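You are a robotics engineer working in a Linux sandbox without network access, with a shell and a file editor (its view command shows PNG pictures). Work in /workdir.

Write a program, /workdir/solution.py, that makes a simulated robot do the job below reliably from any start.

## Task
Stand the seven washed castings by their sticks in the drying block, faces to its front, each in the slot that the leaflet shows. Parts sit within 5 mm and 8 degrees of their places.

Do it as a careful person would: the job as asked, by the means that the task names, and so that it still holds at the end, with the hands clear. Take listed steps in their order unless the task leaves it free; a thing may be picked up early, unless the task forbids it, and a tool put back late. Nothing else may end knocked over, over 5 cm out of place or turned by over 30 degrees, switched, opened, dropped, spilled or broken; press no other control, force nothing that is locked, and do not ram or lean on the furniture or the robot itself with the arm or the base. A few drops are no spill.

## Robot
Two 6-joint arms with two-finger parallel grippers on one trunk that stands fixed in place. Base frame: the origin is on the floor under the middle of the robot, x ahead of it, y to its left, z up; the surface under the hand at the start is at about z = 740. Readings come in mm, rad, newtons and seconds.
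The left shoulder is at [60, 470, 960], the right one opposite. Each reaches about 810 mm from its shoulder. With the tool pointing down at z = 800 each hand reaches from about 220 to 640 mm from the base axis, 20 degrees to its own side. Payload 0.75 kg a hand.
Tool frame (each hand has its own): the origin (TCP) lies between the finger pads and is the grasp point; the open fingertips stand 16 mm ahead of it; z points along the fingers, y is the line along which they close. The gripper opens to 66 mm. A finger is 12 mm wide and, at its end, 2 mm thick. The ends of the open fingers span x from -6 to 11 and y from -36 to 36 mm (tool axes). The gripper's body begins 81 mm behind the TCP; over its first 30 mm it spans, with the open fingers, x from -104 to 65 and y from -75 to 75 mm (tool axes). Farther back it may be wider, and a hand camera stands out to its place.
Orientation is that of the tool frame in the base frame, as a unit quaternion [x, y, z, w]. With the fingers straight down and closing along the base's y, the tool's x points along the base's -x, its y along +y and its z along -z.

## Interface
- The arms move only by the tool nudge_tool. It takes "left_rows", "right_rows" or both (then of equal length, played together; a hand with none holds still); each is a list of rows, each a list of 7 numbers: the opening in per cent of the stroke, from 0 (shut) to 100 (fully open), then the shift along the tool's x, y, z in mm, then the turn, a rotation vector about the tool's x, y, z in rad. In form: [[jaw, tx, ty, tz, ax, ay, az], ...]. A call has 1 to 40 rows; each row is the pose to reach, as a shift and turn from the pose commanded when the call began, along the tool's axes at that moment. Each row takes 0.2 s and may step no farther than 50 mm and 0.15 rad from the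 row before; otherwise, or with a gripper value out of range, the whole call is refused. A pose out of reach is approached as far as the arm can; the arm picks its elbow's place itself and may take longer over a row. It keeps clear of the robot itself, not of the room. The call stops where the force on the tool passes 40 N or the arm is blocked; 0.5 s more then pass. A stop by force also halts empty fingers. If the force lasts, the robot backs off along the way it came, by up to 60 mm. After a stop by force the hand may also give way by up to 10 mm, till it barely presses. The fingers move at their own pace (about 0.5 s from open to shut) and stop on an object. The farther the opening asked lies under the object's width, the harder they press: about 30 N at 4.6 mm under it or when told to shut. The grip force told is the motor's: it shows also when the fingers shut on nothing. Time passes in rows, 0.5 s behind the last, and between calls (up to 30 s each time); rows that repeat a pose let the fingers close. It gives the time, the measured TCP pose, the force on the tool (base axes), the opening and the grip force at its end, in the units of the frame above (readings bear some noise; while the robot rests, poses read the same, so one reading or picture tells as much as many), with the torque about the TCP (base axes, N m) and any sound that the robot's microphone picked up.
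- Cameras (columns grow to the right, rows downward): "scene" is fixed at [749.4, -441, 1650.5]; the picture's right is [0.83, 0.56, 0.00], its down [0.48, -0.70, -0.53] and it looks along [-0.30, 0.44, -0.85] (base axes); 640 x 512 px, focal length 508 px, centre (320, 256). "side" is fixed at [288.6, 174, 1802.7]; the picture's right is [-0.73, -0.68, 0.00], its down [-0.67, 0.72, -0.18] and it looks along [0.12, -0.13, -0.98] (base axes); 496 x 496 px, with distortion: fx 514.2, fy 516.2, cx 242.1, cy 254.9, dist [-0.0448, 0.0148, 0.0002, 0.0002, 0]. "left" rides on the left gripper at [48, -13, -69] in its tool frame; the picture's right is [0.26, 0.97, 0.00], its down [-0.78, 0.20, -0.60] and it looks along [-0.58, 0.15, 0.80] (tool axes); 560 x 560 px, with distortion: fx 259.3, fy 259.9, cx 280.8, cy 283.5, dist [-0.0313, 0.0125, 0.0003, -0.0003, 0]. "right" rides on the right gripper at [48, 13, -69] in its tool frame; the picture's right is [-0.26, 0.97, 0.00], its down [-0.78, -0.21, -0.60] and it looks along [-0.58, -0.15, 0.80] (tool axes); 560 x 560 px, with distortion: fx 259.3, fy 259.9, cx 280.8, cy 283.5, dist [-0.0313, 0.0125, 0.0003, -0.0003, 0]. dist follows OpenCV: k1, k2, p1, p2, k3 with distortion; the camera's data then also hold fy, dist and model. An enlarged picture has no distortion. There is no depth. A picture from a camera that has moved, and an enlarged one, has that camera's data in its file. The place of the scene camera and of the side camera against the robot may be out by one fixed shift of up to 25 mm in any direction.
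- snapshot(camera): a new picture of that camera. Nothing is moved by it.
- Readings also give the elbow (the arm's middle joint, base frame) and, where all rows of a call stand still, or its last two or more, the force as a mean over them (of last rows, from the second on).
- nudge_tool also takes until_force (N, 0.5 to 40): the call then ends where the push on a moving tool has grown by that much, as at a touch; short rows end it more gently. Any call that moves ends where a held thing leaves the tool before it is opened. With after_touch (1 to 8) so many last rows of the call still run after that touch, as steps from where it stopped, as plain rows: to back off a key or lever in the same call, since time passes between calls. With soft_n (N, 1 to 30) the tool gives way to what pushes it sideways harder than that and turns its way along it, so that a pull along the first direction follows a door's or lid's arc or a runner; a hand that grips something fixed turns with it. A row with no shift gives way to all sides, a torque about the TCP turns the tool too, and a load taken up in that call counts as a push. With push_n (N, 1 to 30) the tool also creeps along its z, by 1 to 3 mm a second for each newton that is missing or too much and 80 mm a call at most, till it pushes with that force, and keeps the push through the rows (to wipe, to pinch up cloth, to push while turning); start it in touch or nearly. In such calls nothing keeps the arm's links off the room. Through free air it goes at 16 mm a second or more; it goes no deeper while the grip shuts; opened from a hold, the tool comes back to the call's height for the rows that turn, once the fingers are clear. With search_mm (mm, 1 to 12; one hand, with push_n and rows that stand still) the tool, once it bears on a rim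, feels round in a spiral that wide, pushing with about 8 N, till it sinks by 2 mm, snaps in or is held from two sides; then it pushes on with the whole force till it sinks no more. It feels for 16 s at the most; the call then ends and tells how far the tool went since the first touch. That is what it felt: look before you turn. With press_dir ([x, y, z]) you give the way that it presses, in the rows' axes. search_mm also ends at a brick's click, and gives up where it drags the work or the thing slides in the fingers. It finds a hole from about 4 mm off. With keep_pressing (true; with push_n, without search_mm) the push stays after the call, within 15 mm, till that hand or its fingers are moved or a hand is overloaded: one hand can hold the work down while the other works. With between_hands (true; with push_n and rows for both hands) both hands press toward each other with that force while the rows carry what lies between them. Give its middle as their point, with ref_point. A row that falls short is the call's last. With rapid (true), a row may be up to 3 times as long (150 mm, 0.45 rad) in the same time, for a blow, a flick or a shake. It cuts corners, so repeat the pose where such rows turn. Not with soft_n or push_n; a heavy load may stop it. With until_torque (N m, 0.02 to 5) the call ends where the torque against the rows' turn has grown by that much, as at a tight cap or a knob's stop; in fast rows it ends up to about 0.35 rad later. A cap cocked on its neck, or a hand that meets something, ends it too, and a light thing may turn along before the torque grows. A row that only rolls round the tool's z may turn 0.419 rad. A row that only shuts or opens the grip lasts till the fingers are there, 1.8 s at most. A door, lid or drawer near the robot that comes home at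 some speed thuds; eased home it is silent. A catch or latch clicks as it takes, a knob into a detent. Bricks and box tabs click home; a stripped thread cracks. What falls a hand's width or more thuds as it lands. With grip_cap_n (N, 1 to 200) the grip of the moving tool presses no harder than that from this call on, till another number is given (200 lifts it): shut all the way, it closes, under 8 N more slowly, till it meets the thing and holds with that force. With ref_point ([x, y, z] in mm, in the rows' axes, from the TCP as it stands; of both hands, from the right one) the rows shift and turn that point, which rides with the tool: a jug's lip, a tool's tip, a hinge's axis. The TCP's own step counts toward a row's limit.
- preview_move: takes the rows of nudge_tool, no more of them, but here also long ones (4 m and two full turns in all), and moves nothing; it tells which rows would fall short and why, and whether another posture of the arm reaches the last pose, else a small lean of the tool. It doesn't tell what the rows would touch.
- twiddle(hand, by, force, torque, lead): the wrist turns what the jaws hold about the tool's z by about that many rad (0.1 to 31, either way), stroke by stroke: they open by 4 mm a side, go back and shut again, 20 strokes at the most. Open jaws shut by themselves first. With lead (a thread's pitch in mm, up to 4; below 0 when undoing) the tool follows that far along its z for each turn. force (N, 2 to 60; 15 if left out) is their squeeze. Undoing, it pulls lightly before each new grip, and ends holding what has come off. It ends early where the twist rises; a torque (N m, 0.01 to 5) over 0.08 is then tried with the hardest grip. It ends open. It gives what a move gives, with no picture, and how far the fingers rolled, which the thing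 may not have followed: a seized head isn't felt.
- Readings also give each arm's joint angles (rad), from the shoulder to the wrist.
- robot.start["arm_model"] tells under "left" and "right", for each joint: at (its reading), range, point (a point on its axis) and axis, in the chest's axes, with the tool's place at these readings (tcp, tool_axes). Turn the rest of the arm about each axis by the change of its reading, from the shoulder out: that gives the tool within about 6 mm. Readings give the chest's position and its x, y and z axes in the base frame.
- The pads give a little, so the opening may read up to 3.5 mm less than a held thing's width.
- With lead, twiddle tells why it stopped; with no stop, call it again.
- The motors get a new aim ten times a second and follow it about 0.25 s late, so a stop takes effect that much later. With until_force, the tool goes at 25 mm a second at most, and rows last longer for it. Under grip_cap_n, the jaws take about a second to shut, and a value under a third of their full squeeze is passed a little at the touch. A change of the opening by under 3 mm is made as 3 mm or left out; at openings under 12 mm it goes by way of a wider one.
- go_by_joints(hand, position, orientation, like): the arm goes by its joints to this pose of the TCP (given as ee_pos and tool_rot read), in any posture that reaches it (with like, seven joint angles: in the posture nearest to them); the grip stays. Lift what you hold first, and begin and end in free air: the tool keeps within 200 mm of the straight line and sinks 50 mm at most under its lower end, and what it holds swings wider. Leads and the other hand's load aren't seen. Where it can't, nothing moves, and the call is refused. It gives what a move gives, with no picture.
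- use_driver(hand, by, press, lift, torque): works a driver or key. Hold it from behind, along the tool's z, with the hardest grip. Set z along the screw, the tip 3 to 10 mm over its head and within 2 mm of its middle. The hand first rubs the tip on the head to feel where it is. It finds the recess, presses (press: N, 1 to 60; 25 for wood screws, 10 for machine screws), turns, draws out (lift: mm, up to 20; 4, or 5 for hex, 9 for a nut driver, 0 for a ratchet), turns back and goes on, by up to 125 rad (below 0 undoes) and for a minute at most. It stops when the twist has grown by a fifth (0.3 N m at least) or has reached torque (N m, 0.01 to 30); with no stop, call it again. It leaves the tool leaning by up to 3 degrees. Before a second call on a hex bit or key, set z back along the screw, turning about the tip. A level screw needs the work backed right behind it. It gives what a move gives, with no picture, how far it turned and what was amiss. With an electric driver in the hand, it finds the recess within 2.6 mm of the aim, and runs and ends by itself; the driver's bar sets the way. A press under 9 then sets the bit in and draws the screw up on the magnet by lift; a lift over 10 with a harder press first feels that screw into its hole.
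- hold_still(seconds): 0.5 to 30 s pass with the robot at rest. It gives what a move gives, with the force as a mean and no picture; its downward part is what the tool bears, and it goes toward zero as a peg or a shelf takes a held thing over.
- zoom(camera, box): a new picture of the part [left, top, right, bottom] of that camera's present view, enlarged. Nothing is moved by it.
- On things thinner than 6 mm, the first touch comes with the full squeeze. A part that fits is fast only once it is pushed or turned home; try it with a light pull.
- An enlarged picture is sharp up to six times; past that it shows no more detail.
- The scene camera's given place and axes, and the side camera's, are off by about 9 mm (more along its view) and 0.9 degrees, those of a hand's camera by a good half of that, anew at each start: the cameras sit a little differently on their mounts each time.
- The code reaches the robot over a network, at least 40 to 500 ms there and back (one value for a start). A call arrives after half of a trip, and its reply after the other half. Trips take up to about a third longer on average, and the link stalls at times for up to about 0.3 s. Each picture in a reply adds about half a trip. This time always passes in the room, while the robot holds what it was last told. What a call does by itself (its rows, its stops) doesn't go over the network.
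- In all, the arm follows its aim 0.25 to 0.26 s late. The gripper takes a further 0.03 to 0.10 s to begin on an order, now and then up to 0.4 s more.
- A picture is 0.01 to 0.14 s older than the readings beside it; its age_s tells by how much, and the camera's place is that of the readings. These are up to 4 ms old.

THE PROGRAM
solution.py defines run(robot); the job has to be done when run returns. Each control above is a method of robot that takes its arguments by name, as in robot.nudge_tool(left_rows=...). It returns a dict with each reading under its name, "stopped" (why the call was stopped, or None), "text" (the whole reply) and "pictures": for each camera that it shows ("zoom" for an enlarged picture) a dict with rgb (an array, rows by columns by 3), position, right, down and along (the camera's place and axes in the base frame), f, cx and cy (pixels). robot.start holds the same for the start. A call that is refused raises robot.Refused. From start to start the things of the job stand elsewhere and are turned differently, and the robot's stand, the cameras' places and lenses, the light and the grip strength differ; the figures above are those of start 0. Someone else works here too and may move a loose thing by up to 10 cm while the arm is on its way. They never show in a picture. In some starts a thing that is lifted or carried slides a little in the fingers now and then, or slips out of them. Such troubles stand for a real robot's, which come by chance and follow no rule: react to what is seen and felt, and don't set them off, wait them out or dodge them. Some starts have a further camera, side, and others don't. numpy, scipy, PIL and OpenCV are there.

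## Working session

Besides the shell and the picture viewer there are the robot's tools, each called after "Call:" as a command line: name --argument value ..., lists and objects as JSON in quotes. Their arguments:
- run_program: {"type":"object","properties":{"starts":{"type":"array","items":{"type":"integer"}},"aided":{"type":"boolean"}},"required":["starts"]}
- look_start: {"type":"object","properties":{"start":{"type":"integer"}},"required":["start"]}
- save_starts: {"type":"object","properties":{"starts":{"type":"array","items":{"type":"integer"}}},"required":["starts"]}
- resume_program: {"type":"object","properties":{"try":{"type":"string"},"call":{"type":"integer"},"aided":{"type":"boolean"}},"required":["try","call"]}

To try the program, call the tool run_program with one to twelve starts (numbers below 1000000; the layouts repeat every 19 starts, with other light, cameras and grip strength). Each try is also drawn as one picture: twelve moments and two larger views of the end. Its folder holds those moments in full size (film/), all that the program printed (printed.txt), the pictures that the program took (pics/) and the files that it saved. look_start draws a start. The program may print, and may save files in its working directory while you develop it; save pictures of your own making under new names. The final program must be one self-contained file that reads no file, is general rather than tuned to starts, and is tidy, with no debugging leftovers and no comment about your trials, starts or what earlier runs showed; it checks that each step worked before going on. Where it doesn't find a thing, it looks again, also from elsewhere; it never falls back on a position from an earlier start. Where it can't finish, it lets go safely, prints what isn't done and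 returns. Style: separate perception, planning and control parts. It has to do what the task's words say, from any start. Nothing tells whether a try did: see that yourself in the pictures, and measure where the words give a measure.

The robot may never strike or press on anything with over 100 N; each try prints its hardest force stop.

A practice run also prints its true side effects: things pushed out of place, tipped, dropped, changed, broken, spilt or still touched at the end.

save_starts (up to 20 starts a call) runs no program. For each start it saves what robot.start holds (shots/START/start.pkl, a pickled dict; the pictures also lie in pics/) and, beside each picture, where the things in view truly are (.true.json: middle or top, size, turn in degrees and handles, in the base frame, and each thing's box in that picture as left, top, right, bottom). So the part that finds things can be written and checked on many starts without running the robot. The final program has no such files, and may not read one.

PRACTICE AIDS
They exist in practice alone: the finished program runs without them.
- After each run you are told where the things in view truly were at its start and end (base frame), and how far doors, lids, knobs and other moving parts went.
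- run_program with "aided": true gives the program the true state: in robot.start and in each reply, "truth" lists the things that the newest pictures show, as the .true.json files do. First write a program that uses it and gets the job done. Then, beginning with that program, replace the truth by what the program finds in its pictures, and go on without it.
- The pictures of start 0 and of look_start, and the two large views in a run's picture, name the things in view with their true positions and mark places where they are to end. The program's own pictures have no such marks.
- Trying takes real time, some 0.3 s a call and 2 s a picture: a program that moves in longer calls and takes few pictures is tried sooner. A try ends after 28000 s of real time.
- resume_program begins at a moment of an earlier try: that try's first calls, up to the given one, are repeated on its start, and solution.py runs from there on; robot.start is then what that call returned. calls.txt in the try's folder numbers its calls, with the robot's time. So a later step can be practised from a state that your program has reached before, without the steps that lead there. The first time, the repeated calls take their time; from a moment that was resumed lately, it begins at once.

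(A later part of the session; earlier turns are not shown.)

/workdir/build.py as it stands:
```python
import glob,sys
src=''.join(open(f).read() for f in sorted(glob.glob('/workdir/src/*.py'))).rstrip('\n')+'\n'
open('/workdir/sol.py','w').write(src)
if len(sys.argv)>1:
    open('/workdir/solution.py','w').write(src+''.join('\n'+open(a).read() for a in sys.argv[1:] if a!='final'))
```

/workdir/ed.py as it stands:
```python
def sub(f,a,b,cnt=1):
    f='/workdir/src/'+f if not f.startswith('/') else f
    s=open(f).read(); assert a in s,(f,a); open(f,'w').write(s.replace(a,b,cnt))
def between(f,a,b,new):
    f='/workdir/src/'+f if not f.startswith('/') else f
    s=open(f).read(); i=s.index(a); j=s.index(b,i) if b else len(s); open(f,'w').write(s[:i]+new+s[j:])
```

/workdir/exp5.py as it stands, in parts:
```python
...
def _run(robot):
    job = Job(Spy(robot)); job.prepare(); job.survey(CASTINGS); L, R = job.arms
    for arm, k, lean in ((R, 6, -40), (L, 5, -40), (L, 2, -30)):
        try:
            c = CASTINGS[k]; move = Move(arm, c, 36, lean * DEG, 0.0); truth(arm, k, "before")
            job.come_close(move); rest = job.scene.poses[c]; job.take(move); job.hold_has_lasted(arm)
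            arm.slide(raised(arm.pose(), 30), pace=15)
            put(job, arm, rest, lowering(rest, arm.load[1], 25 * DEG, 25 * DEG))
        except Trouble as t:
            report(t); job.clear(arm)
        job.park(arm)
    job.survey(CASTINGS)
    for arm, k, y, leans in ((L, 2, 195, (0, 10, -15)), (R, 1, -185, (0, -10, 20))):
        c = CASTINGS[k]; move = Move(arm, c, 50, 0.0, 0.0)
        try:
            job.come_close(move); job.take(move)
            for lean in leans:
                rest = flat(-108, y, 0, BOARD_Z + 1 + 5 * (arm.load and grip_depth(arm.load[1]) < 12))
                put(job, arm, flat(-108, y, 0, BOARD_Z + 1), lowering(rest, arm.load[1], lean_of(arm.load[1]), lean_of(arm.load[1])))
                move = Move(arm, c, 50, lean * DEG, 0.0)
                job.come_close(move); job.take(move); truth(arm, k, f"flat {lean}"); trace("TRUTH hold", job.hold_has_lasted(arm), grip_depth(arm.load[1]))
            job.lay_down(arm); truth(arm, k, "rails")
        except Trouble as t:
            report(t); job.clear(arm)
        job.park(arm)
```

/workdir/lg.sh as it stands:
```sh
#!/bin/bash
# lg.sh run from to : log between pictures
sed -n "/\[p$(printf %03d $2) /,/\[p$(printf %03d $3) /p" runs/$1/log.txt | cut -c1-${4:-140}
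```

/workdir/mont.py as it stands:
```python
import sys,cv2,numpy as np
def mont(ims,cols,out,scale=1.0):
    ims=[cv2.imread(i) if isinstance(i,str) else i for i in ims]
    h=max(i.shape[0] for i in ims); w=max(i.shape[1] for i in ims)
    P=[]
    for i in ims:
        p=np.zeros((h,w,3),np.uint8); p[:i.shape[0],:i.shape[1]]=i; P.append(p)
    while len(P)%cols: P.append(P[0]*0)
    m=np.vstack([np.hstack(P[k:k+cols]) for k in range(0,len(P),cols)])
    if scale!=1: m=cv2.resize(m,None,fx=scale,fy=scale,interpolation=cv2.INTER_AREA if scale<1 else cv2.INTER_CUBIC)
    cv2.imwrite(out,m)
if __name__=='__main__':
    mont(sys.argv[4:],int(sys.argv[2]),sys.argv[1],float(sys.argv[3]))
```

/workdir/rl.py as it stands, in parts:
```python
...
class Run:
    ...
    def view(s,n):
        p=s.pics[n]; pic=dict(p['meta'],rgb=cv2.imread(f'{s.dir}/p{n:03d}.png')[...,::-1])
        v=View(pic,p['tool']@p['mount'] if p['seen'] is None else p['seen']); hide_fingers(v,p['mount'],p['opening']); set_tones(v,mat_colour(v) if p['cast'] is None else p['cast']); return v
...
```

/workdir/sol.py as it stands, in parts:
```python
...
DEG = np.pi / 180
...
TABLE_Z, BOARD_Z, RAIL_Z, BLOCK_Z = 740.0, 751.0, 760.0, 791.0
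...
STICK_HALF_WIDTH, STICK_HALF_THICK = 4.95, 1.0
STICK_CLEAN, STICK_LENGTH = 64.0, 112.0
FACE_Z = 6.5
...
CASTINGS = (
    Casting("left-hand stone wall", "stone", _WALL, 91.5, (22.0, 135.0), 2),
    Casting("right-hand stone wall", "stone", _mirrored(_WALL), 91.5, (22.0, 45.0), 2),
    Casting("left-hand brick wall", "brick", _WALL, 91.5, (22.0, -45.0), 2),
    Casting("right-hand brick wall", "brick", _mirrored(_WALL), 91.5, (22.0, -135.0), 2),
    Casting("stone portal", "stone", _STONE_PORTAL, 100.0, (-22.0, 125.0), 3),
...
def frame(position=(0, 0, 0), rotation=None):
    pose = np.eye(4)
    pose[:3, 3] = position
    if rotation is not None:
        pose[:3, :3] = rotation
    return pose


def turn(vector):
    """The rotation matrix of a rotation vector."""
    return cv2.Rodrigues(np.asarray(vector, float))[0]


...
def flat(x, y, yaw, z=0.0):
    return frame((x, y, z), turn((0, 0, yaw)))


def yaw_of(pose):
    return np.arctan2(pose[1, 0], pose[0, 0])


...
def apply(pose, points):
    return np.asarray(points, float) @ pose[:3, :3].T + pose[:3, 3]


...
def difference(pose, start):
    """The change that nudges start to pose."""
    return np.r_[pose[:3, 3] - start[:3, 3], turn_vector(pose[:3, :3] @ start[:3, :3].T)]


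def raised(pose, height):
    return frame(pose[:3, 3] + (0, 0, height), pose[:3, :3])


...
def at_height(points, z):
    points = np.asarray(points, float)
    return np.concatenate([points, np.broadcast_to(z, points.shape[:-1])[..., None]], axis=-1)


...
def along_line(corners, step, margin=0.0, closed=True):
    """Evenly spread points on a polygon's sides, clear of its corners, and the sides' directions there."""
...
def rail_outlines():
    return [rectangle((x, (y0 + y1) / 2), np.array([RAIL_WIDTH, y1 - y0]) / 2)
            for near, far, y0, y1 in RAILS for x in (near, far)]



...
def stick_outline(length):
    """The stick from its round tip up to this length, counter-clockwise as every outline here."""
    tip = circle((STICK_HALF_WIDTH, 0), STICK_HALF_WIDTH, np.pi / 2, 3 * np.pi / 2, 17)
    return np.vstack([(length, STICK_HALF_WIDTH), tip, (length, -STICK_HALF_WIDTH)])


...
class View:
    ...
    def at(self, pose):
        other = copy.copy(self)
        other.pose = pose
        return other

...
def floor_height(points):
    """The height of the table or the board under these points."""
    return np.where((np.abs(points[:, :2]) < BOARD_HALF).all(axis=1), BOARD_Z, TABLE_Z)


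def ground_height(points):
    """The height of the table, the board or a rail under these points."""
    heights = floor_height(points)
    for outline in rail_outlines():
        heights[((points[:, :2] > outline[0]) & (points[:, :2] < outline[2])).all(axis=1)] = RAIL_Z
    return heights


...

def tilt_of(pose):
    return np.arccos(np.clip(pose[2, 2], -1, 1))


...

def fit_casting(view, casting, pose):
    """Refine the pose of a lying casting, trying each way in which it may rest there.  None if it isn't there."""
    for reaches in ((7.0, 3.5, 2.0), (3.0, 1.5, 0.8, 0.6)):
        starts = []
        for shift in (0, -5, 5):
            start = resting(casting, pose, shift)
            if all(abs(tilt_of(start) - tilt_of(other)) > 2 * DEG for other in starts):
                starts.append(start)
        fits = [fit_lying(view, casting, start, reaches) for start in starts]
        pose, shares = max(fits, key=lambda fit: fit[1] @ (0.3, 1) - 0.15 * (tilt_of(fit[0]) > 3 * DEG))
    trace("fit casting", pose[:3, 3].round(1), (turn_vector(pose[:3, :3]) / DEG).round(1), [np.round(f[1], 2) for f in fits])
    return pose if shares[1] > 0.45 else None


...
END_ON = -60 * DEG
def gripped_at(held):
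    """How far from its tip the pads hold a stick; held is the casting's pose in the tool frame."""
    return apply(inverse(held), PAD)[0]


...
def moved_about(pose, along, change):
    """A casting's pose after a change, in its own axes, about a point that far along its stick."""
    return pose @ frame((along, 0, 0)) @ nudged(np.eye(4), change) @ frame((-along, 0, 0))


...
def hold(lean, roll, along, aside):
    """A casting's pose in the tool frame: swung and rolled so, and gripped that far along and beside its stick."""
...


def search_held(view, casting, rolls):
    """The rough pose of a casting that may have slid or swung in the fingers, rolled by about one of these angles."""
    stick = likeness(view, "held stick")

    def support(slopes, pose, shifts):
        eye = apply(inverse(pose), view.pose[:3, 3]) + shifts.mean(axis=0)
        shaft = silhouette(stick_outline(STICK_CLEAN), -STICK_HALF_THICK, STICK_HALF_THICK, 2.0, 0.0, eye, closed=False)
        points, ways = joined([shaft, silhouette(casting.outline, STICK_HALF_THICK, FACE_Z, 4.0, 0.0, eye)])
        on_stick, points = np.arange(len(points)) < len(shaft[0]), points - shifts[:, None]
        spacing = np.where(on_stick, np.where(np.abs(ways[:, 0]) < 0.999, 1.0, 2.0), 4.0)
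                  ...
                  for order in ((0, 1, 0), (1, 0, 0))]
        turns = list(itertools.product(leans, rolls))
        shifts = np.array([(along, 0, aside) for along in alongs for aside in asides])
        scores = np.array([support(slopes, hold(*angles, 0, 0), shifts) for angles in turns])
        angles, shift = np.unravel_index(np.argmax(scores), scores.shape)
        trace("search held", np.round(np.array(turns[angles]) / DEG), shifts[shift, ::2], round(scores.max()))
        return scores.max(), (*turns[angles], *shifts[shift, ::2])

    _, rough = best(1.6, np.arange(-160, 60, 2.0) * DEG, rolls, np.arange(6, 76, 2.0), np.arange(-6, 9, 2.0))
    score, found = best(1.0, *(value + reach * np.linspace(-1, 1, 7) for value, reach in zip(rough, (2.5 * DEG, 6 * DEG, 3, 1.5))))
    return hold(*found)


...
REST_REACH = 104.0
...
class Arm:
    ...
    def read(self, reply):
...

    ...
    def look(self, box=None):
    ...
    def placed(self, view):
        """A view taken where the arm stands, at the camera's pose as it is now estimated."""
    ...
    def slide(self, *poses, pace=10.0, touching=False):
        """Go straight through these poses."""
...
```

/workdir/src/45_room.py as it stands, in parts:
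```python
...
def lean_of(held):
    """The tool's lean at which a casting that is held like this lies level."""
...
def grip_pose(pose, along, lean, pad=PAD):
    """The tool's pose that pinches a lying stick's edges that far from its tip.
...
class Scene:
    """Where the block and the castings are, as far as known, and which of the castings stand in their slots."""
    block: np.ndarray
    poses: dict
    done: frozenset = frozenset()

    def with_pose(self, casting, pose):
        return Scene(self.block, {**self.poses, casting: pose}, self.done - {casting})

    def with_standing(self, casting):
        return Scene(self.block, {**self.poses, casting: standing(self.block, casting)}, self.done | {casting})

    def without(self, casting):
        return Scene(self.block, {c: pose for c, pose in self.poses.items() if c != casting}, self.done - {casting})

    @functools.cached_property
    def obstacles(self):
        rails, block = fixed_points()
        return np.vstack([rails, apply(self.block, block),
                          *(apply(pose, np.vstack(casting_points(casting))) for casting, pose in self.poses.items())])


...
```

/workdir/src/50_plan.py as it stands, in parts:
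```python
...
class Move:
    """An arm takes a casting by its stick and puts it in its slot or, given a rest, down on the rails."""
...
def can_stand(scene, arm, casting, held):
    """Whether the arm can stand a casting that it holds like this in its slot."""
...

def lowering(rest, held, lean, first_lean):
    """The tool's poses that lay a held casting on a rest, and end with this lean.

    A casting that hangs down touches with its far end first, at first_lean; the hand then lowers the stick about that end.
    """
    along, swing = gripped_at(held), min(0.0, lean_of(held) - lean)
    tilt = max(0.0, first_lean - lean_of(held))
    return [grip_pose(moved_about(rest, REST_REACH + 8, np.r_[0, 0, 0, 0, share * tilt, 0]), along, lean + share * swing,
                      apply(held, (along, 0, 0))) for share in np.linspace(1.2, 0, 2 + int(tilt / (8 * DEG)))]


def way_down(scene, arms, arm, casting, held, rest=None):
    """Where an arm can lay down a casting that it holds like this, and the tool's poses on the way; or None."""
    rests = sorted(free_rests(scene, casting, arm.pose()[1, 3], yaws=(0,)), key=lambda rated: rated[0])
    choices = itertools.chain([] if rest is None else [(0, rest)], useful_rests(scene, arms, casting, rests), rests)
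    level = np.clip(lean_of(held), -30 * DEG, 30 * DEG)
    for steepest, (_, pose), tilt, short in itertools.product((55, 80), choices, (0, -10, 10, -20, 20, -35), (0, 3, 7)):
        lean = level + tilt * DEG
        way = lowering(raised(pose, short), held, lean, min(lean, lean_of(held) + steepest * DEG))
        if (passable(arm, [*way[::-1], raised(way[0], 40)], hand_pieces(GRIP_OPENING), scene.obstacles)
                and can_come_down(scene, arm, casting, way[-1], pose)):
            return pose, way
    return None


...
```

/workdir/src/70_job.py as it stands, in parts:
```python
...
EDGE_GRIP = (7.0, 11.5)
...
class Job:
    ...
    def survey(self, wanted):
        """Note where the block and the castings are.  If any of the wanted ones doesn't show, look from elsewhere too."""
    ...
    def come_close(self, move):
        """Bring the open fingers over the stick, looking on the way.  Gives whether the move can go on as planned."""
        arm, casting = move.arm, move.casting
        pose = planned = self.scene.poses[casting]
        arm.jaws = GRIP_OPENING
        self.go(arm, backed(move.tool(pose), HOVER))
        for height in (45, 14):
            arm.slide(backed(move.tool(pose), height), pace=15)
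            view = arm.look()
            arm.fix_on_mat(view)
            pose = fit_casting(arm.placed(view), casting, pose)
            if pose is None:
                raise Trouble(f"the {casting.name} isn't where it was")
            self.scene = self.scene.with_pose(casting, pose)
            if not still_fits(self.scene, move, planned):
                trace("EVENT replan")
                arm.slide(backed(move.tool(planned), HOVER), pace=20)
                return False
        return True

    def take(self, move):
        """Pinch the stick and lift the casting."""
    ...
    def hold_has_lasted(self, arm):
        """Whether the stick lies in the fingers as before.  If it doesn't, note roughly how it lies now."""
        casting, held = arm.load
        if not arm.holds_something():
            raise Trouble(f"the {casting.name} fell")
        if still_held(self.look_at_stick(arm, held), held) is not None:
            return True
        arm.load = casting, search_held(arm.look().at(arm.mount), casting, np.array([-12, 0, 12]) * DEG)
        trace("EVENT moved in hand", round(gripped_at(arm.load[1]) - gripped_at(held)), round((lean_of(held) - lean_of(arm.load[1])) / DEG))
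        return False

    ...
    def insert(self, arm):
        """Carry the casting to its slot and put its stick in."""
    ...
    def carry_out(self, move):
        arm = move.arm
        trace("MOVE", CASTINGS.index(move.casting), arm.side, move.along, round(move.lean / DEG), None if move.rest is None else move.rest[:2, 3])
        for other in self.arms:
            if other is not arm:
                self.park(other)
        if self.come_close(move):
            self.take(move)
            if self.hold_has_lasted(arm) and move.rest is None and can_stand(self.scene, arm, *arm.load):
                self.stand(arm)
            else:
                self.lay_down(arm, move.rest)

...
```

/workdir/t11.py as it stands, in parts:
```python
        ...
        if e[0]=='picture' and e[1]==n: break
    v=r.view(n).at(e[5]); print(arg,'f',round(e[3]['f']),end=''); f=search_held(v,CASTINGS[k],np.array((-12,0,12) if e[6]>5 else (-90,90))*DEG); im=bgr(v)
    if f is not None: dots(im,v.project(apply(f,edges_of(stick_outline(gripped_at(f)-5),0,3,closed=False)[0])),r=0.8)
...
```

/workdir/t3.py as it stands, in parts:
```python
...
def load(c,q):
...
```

```bash
cd /workdir && grep -E "^(TRUTH|EVENT|lay down|search)" runs/021_start4/log.txt | cut -c1-200; ./lg.sh 021_start4 19 22 150;
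```

```text
TRUTH 19 6 before o 66.0 [  -7. -262.  763.] -90.0 0 [760.0, 768.0]
EVENT the right arm was stopped: stopped in row 7 (right hand): the force on the tool passed its limit at 42 N (the readings are from after the stop); the commanded pose is now the measured one
TRUTH 22 5 before o 66.0 [  5. 273. 764.] -90.0 0 [760.0, 768.0]
TRUTH 27 5 top o 9.0 [ 54. 276. 845.] -90.0 66 [790.0, 900.0]
TRUTH 28 5 down o 8.7 [ -4. 271. 765.] -90.0 11 [749.0, 781.0]
TRUTH 29 5 laid o 23.7 [ -5. 271. 762.] -90.0 7 [751.0, 773.0]
TRUTH 30 2 before o 23.7 [-42. 135. 764.] -90.0 0 [760.0, 769.0]
search held [-26. -12.] [34.  2.] 113
search held [-26. -10.] [34.   1.5] 114
EVENT moved in hand -1 -4
TRUTH 36 2 top o 9.0 [-16. 135. 838.] -90.0 55 [783.0, 893.0]
TRUTH 37 2 down o 9.0 [-49. 133. 766.] -91.0 2 [759.0, 772.0]
TRUTH 38 2 laid o 23.9 [-49. 133. 764.] -91.0 0 [760.0, 769.0]
TRUTH 54 2 top o 9.0 [-39. 204. 793.] -90.0 0 [790.0, 799.0]
TRUTH 55 2 down o 9.0 [-39. 206. 763.] -90.0 0 [760.0, 769.0]
TRUTH 56 2 laid o 23.9 [-37. 209. 760.] -93.0 18 [748.0, 774.0]
EVENT the left-hand brick wall isn't where it was
TRUTH 61 1 top o 9.0 [ -55. -176.  793.] -90.0 2 [787.0, 799.0]
TRUTH 62 1 down o 9.0 [ -55. -178.  762.] -90.0 1 [756.0, 767.0]
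TRUTH 63 1 laid o 23.9 [ -55. -178.  755.] -90.0 0 [751.0, 760.0]
EVENT replan
TRUTH 66 1 flat 0 o 9.0 [ -54. -178.  865.] -89.0 3 [859.0, 872.0]
TRUTH hold True 13.733377988494437
TRUTH 68 1 top o 9.0 [ -53. -174.  787.] -90.0 2 [781.0, 794.0]
TRUTH 69 1 down o 9.0 [ -54. -176.  759.] -90.0 2 [752.0, 766.0]
TRUTH 70 1 laid o 23.9 [ -54. -176.  755.] -90.0 0 [751.0, 760.0]
TRUTH 74 1 flat -10 o 8.7 [ -57. -179.  863.] -90.0 1 [859.0, 869.0]
search held [-8. 12.] [46.  2.] 168
search held [-7. 18.] [46.  2.] 176
EVENT moved in hand 1 -2
TRUTH hold False 10.8872526781479
TRUTH 77 1 top o 8.7 [ -53. -173.  788.] -90.0 4 [780.0, 798.0]
TRUTH 78 1 down o 8.7 [ -54. -175.  757.] -90.0 4 [749.0, 768.0]
TRUTH 79 1 laid o 23.7 [ -54. -174.  754.] -90.0 0 [751.0, 760.0]
TRUTH 83 1 flat 20 o 8.7 [ -55. -175.  865.] -89.0 0 [861.0, 870.0]
TRUTH hold True 14.042138552359425
lay down [ -52. -390.  761.] 20.69915228149018 [21, 21] [   2.86 -390.32  774.1 ]
TRUTH 87 1 rails o 23.7 [   5. -379.  763.] -89.0 0 [760.0, 769.0]
  [p019 right f=259 tcp [ -40.3 -382.6  967.9]]
TRUTH 19 6 before o 66.0 [  -7. -262.  763.] -90.0 0 [760.0, 768.0]
  t=66.7 right tcp [ -75.5 -279.9  879.8] o 24.2 F [0.5, 0.3, 2.5] e [ -8  -2  -6  16  -5 -18]  
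      miss [ -7   3  -1   9   3 -20] turn [  56   39   14 -131   18  180]
  t=70.6 right tcp [ -37.6 -274.9  818.4] o 24.2 F [-2.7, -1.8, 1.8] e [ -1  -5  11   8   0 -12]  
      miss [-4 -3 -8 -4 -2  0] turn [-18  50 -10 -89  -6  85]
  [p020 right f=259 tcp [ -37.7 -274.6  817.8]]
learn right [ 5.68 -2.56  1.59 -0.45 -0.49 -0.57] 2 [0.62 0.59 0.59 0.2  0.4  0.17]
fit casting [ -56.6 -277.1  761. ] [ 0.  -0.   0.1] [array([0.76, 0.96])]
  t=73.7 right tcp [ -24.4 -274.9  784.7] o 24.2 F [-3.7, -1.5, 3.2] e [ 4  4  6  4 -1  2]  
      miss [ 4  7 -7 -5  8 14] turn [-11  62 -12 -90   4  89]
  [p021 right f=259 tcp [ -24.4 -274.9  783.8]]
learn right [ 0.98 -0.38  0.92 -0.2   0.62 -0.19] 2 [0.59 0.66 0.61 0.36 0.63 0.31]
fit casting [ -56.6 -277.1  761. ] [ 0.  -0.   0.2] [array([0.47, 1.  ])]
  t=76.5 right tcp [ -25.2 -275.4  775.1] o 24.2 F [0.3, 1.8, 1.9] e [ 0  1 -4  0 -5  3]  
      miss [ 3 -1 -2 -5  6  5] turn [  1  19   1 -27   6  29]
  t=78.5 right tcp [ -26.7 -281.7  779.1] o 24.2 F [2.1, 2.8, -4.5] e [ 1 30 -6 -1 -1  2]  
      miss [-2 -3 -1  0  0  0] turn [ -8 -20  10  33 -14 -38]
  t=80.6 right tcp [ -26.8 -278.7  776.4] o 25.1 F [-14.7, -9.6, 21.0] e [ -5 -19  15  29  -7 -28]  
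      miss [  1 -20   7  27  -1 -29] turn [  6  25  -8 -30   9  36]
pick miss [ 0.63  1.78 -5.68] [0.24 0.17 0.15]
  t=81.9 right tcp [ -28.4 -282.4  778.9] o 24.2 F [1.9, 2.2, -4.4] e [  1  25  -4  12  -5 -13]  
      miss [ -1  -6   2  12  -4 -15] turn [ -8 -14   5  18 -13 -24]
  t=84.4 right tcp [ -27.8 -279.9  776.7] o 24.6 F [-3.3, -0.9, 5.8] e [0 0 0 0 0 0] stopped in row 7 (right hand): the force on the tool passed its l
EVENT the right arm was stopped: stopped in row 7 (right hand): the force on the tool passed its limit at 42 N (the readings are from after the stop);
  t=85.5 right tcp [ -29.5 -281.4  776.5] o 23.9 F [2.1, 1.2, -3.6] e [  4  -2   3  19   0 -16]  
  t=89.0 right tcp [ -29.9 -280.6  816. ] o 23.9 F [0.6, 0.8, -3.7] e [  4  -2   6  39   0 -38]  
      miss [  6 -28   4  30   3 -29] turn [  0 -26   1  42  -6 -48]
  t=91.8 right tcp [ -61.1 -279.   847.1] o 23.9 F [3.5, 2.9, -2.6] e [  4  -2   2  11   0 -13]  
      miss [  9 -25   7   2   5  -5] turn [ 34 -47  17  78  16 -55]
  t=99.1 right tcp [ -39.5 -381.9  965.7] o 23.9 F [-5.0, -0.2, -2.0] e [ 2 -2 16 -1 -4  1]  
      miss [ 0 11  3 -6 -4  9] turn [ -83   39 -113   45  181 -108]
  [p022 left f=259 tcp [-34.9 412.8 971.4]]
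```

```bash
cd /workdir && python mont.py v/a.png 4 0.7 runs/021_start4/p0{55,56,57,28}.png; ./lg.sh 021_start4 54 58 150
```

```text
  [p054 left f=259 tcp [-55.3 193.6 800.3]]
TRUTH 54 2 top o 9.0 [-39. 204. 793.] -90.0 0 [790.0, 799.0]
  t=291.1 left tcp [-55.2 195.3 772.7] o 9.0 F [-0.9, 1.0, 1.3] e [ 2 11 -2 10  5 -4]  
      miss [-3  0 -1  5  1 -8] turn [ -1  26   5   2 -31  -3]
  t=292.2 left tcp [-55.7 195.8 770.7] o 9.0 F [0.1, 0.1, 1.5] e [ 2  7 -1 10  2 -3]  
  t=293.3 left tcp [-55.8 196.1 770.1] o 9.0 F [1.3, -0.4, 2.1] e [ 2  6 -1  7  2 -1]  
bow to 0.7
  t=294.4 left tcp [-55.9 196.2 769.9] o 9.0 F [0.1, 1.7, -0.8] e [ 3 28  3 10  0 -5]  
  [p055 left f=259 tcp [-56.  195.9 770. ]]
TRUTH 55 2 down o 9.0 [-39. 206. 763.] -90.0 0 [760.0, 769.0]
  t=295.9 left tcp [-55.8 196.  770.1] o 23.9 F [-0.9, 0.3, -1.4] e [ 3 28  2 11  1 -5]  
  t=299.2 left tcp [-104.7  196.2  878.3] o 23.9 F [2.6, -2.9, -1.9] e [ -6  43  -2   8  -6 -13]  
      miss [-6  4 -1  0  0 -2] turn [ 29 -69   3   0  66  29]
  [p056 left f=259 tcp [-104.7  196.2  878.5]]
TRUTH 56 2 laid o 23.9 [-37. 209. 760.] -93.0 18 [748.0, 774.0]
  t=300.9 left tcp [-106.5  193.6  878. ] o 23.9 F [0.9, -2.0, 0.6] e [-2 24 -4  3  4 -1]  
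      miss [ 2  0 -3  0  0  6] turn [ 5  0  5  2 -8  1]
  t=303.4 left tcp [-70.8 195.2 812.6] o 23.9 F [-3.5, 2.7, 1.7] e [ 8  8 11  4  3  9]  
      miss [ 1 -2  2 -3 -1  5] turn [-31  82 -17   0 -63 -32]
  [p057 left f=259 tcp [-70.5 195.  812.8]]
learn left [-0.44  0.09 -0.19 -0.04  0.07 -0.01] 0 [1.14 0.43 0.46 0.12 0.5  0.08]
fit casting [-107.6  192.3  752.9] [-0.9 -1.8 -3. ] [array([0.21, 0.34])]
EVENT the left-hand brick wall isn't where it was
  t=305.1 left tcp [-71.  194.8 812.4] o 23.9 F [-3.1, 2.8, 2.2] e [ 8 10  8  4  4  9]  
  t=307.6 left tcp [-70.7 195.1 844.1] o 23.9 F [-0.2, 0.4, -2.7] e [ 2 46  9  5 -4 -3]  
      miss [ 0  2 -1 -3  2 -1] turn [  0 -28 -11   0  38   0]
  t=309.8 left tcp [-100.5  194.2  870.4] o 23.9 F [3.7, -4.1, -2.2] e [ -2  41  -5  10  -3 -10]  
      miss [ 0 -1 -3  2  3  2] turn [ 43 -67  32   0  35  43]
  t=314.1 left tcp [-33.1 415.8 970.6] o 23.9 F [0.0, 0.0, -4.3] e [ 2 31 10  0 -5  2]  
      miss [-5 -4  0 -7  1 -6] turn [-173  -30  -47    1   77 -170]
  t=316.4 right tcp [ -54.8 -404.9  880.7] o 24.4 F [0.5, 0.8, 1.2] e [ 3 -4  1  0  0 -3]  
      miss [ 0 -4  2  3 -2 -6] turn [ -37   56  110    7 -167  -28]
  t=319.1 right tcp [ -19.  -405.7  814.7] o 24.4 F [-4.5, 0.2, 1.1] e [ 2  0 14  2  2 -5]  
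      miss [-1  2 -1 -1  2 -3] turn [ -7  91 -26  -1 -63  -5]
  [p058 right f=259 tcp [ -18.8 -405.5  814.4]]
```

View /workdir/v/a.png

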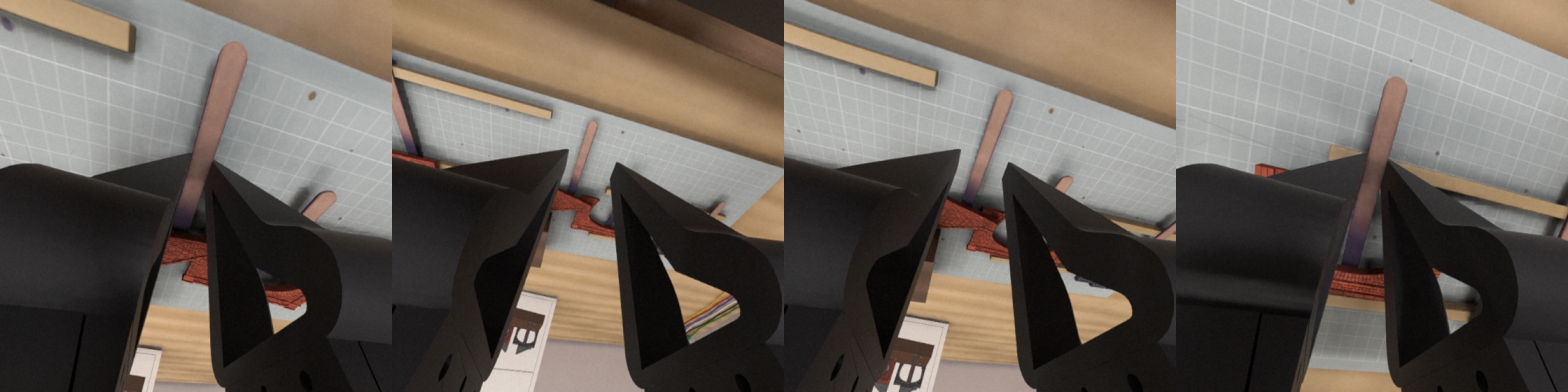

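```bash
cd /workdir && cat > /tmp/e.py <<'E'
from ed import *
between('50_plan.py','def lowering(','def way_down(','''def lowering(casting, held, rest, lean, first_lean):
    """The tool's poses that lay a held casting on a rest, and end with this lean.

    A casting that hangs down is first set, at first_lean, with its far end on the mat beyond the far rail.
    The hand then lowers the stick about that end.
    """
    along, end = gripped_at(held), max(x for x, _ in casting.outline)
    swing, steepest = min(0.0, lean_of(held) - lean), max(0.0, first_lean - lean_of(held))
    way = []
    for share in np.linspace(1.2, 0, 2 + int(steepest / (8 * DEG))):
        tilt = share * steepest
        pose = moved_about(rest, end, np.r_[np.sin(tilt) * np.array([(REST_REACH + 18 - end), 0, -14]), 0, tilt, 0])
        way.append(grip_pose(pose, along, lean + share * swing, apply(held, (along, 0, 0))))
    return way


''')
sub('50_plan.py','lowering(raised(pose, short), held, lean,','lowering(casting, held, raised(pose, short), lean,')
between('36_find.py','def ground_height(','def tilt_of(','''def ground_height(points, lying):
    """The height of the table, the board, a rail or one of the lying castings under these points."""
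    heights = floor_height(points)
    for outline in rail_outlines():
        heights[((points[:, :2] > outline[0]) & (points[:, :2] < outline[2])).all(axis=1)] = RAIL_Z
    for casting, pose in lying:
        face = apply(pose, at_height(casting.outline, FACE_Z))
        over = [cv2.pointPolygonTest(np.float32(face[:, :2]), point[:2].tolist(), False) > 0 for point in points]
        heights[over] = face[:, 2].mean()
    return heights


def resting(casting, pose, shift=0.0, lying=()):
    """The pose of a casting that lies face up here, tilted as it would come to rest that much farther along its stick."""
    level = flat(*pose[:2, 3], yaw_of(pose))
    under = np.vstack([at_height(along_line(casting.outline, 3.0)[0], STICK_HALF_THICK),
                       at_height(along_line(stick_outline(STICK_LENGTH), 3.0)[0], -STICK_HALF_THICK)])
    moments = cv2.moments(np.float32(casting.outline))
    balance = 0.88 * moments["m10"] / moments["m00"] + 0.12 * STICK_LENGTH / 2
    ground = ground_height(apply(level, under + (shift, 0, 0)), lying)
    height, pitch, roll = linprog([1, balance, 0], -np.c_[np.ones(len(under)), under[:, :2]], under[:, 2] - ground,
                                  bounds=(None, None)).x
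    return level @ frame((0, 0, height), turn((np.arctan(roll), -np.arctan(pitch), 0)))


''')
between('36_find.py','def fit_casting(','        fits = [fit_lying','''def fit_casting(view, casting, pose, lying):
    """Refine a lying casting's pose, trying each way in which it may rest there, also on others.  None if it isn't there."""
    for reaches in ((7.0, 3.5, 2.0), (3.0, 1.5, 0.8, 0.6)):
        starts = []
        for under, shift in itertools.product(((), lying), (0, -5, 5)):
            start = resting(casting, pose, shift, under)
            if all(np.linalg.norm(difference(start, other)[3:]) > 2 * DEG for other in starts):
                starts.append(start)
''')
sub('45_room.py','''    @functools.cached_property
''','''    def lying(self):
        return [(casting, pose) for casting, pose in self.poses.items() if casting not in self.done]

    @functools.cached_property
''')
sub('70_job.py','fit_casting(arm.placed(view), casting, pose)','fit_casting(arm.placed(view), casting, pose, self.scene.without(casting).lying())')
sub('38_held.py','def search_held(view, casting, rolls):\n    """The rough pose of a casting that may have slid or swung in the fingers, rolled by about one of these angles."""','def search_held(view, casting):\n    """The rough pose of a casting that may have slid, swung or rolled in the fingers."""')
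sub('38_held.py','np.arange(-160, 60, 2.0) * DEG, rolls,','np.arange(-160, 60, 2.0) * DEG, np.array([-12, 0, 12]) * DEG,')
sub('38_held.py','    return hold(*found)\n','    return hold(*found) if score > 60 else hold(END_ON, 0.0, 30.0, 0.0)\n')
sub('70_job.py','''        arm.load = casting, search_held(arm.look().at(arm.mount), casting, np.array([-12, 0, 12]) * DEG)
''','''        if arm.opening > EDGE_GRIP[0]:
            arm.load = casting, search_held(arm.look().at(arm.mount), casting)
''')
sub('/workdir/t11.py','f=search_held(v,CASTINGS[k],np.array((-12,0,12) if e[6]>5 else (-90,90))*DEG)','f=search_held(v,CASTINGS[k])')
E
PYTHONPATH=. python /tmp/e.py && python build.py && cat > /tmp/t.py <<'E'
from rl import *
import sol
sol.trace=lambda *w: print('   ',*w)
r=Run('021_start4'); v=r.view(57)
p=fit_casting(v,CASTINGS[2],flat(-108,195,0,752),[(CASTINGS[5],resting(CASTINGS[5],flat(-67,263,0)))])
print(p)
E
PYTHONPATH=. python /tmp/t.py; grep "^scene" runs/021_start4/log.txt
```

```text
scene [68.13  0.05] [] {2: array([-112.,  125.,  761.]), 3: array([-112.,   21.,  761.]), 6: array([ -56., -277.,  761.]), 0: array([-112.,  -85.,  761.]), 1: array([ -56., -405.,  761.]), 5: array([-57., 264., 761.]), 4: array([-56., 395., 761.])}
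scene [68.17  0.02] [] {3: array([-112.,   19.,  761.]), 2: array([-120.,  123.,  761.]), 0: array([-112.,  -85.,  761.]), 6: array([ -56., -277.,  761.]), 1: array([ -56., -405.,  761.]), 5: array([-69., 262., 767.]), 4: array([-56., 395., 761.])}Traceback (most recent call last):
  File "/tmp/t.py", line 1, in <module>
    from rl import *
  File "/workdir/rl.py", line 1, in <module>
    import pickle,cv2,numpy as np, sol
ModuleNotFoundError: No module named 'cv2'
```

```bash
cd /workdir && sed -i 's/flat(-67,263,0)/flat(-69,262,0)/' /tmp/t.py && PYTHONPATH=.:$PYTHONPATH python /tmp/t.py
```

```text
    fit casting [-106.   201.9  757.8] [-1.3  2.4 -2.5] [array([0.43, 1.  ]), array([0.69, 1.  ])]
[[   1.      0.04    0.04 -105.97]
 [  -0.04    1.      0.02  201.88]
 [  -0.04   -0.02    1.    757.77]
 [   0.      0.      0.      1.  ]]
```

```bash
cd /workdir && cat > /tmp/e.py <<'E'
from ed import *
sub('70_job.py','''            self.take(move)
            if self.hold_has_lasted(arm) and move.rest is None and can_stand(self.scene, arm, *arm.load):
''','''            # Only a stick that lay level is sure to be gripped square; any other is put right on the rails first.
            square = tilt_of(self.scene.poses[move.casting]) < 3 * DEG
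            self.take(move)
            if self.hold_has_lasted(arm) and square and move.rest is None and can_stand(self.scene, arm, *arm.load):
''')
sub('/workdir/exp5.py','lowering(rest, arm.load[1], 25 * DEG, 25 * DEG)','lowering(c, arm.load[1], rest, 25 * DEG, 25 * DEG)')
between('/workdir/exp5.py','    job.survey(CASTINGS)\n    for arm, k, y',None,'')
sub('/workdir/exp5.py','((R, 6, -40), (L, 5, -40), (L, 2, -30))','((R, 6, -40), (L, 5, -40), (L, 2, -30), (R, 0, -35), (L, 4, -15), (R, 1, -15))')
sub('/workdir/exp5.py','Move(arm, c, 36,','Move(arm, c, 48,')
sub('/workdir/exp5.py','            arm.slide(raised(arm.pose(), 30), pace=15)\n','            arm.slide(raised(arm.pose(), 30), pace=15)\n            if k in (4, 1): arm.load = c, arm.load[1] @ frame(((12, -12)[k == 1], 0, 0))\n')
E
python - <<'E'
import sys; sys.path.insert(0,'/workdir'); exec(open('/tmp/e.py').read())
E
python build.py dev.py spy.py exp5.py && python lint.py
```

```text
unused: ['random', '_time']
```

Call:
run_program --starts '[4]' --aided true

```text
start 4: the program ran to its end; ended at 395 s after 213 calls; force stops 0; side effects: none; picture: runs/022_start4/film.png
truly, at the start (base frame, mm): drying block middle [443.0, -5.0, 771.0], turned -90.0 degrees; washed stone portal middle [379.0, 390.0, 764.0], turned -90.0 degrees; washed brick portal middle [376.0, 260.0, 764.0], turned -90.0 degrees; washed bridge face middle [376.0, -282.0, 764.0], turned -90.0 degrees; washed left-hand stone wall middle [327.0, -87.0, 764.0], turned -90.0 degrees; washed right-hand stone wall middle [383.0, -413.0, 764.0], turned -90.0 degrees; washed left-hand brick wall middle [327.0, 123.0, 764.0], turned -90.0 degrees; washed right-hand brick wall middle [327.0, 12.0, 764.0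], turned -90.0 degrees; long work board middle [375.0, -5.0, 750.0], turned -90.0 degrees
truly, at the end (base frame, mm): drying block middle [443.0, -5.0, 771.0], turned -90.0 degrees; washed stone portal middle [366.0, 390.0, 764.0], turned -90.0 degrees; washed brick portal middle [373.0, 261.0, 764.0], turned -90.0 degrees; washed bridge face middle [373.0, -278.0, 764.0], turned -90.0 degrees; washed left-hand stone wall middle [321.0, -81.0, 764.0], turned -89.0 degrees; washed right-hand stone wall middle [394.0, -410.0, 764.0], turned -90.0 degrees; washed left-hand brick wall middle [323.0, 122.0, 764.0], turned -90.0 degrees; washed right-hand brick wall middle [327.0, 12.0, 764.0], turned -90.0 degrees; yellow plug middle [341.0, 608.0, 746.0], turned -91.0 degrees; red plug middle [293.0, 625.0, 746.0], turned -91.0 degrees; blue plug middle [341.0, 642.0, 746.0], turned -91.0 degrees; white plug middle [293.0, 659.0, 746.0], turned -91.0 degrees; black plug middle [341.0, 676.0, 746.0], turned -91.0 degrees; green plug middle [293.0, 693.0, 746.0], turned -91.0 degrees; red lead middle [571.0, 624.0, 742.0]; white lead middle [571.0, 658.0, 742.0]
```

```bash
cd /workdir && grep -E "^TRUTH.*(top|down)" runs/022_start4/log.txt | cut -c1-100; python build.py dev.py
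```

```text
TRUTH 24 6 top o 9.0 [  47. -254.  835.] -90.0 65 [781.0, 890.0]
TRUTH 25 6 down o 9.0 [  -9. -258.  765.] -90.0 2 [759.0, 772.0]
TRUTH 32 5 top o 9.0 [ 61. 272. 836.] -90.0 65 [782.0, 890.0]
TRUTH 33 5 down o 9.0 [  3. 274. 766.] -90.0 2 [759.0, 772.0]
TRUTH 40 2 top o 9.0 [ -9. 136. 842.] -90.0 55 [786.0, 898.0]
TRUTH 41 2 down o 9.0 [-45. 135. 766.] -90.0 3 [759.0, 774.0]
TRUTH 48 0 top o 9.0 [-21. -61. 845.] -88.0 60 [786.0, 903.0]
TRUTH 49 0 down o 9.0 [-67. -63. 767.] -89.0 4 [758.0, 776.0]
TRUTH 56 4 top o 9.0 [ 19. 405. 838.] -90.0 41 [796.0, 881.0]
TRUTH 57 4 down o 9.0 [ -6. 403. 767.] -90.0 5 [757.0, 777.0]
TRUTH 64 1 top o 8.7 [  30. -388.  825.] -91.0 40 [779.0, 870.0]
TRUTH 65 1 down o 9.0 [  15. -389.  767.] -90.0 5 [758.0, 777.0]
```

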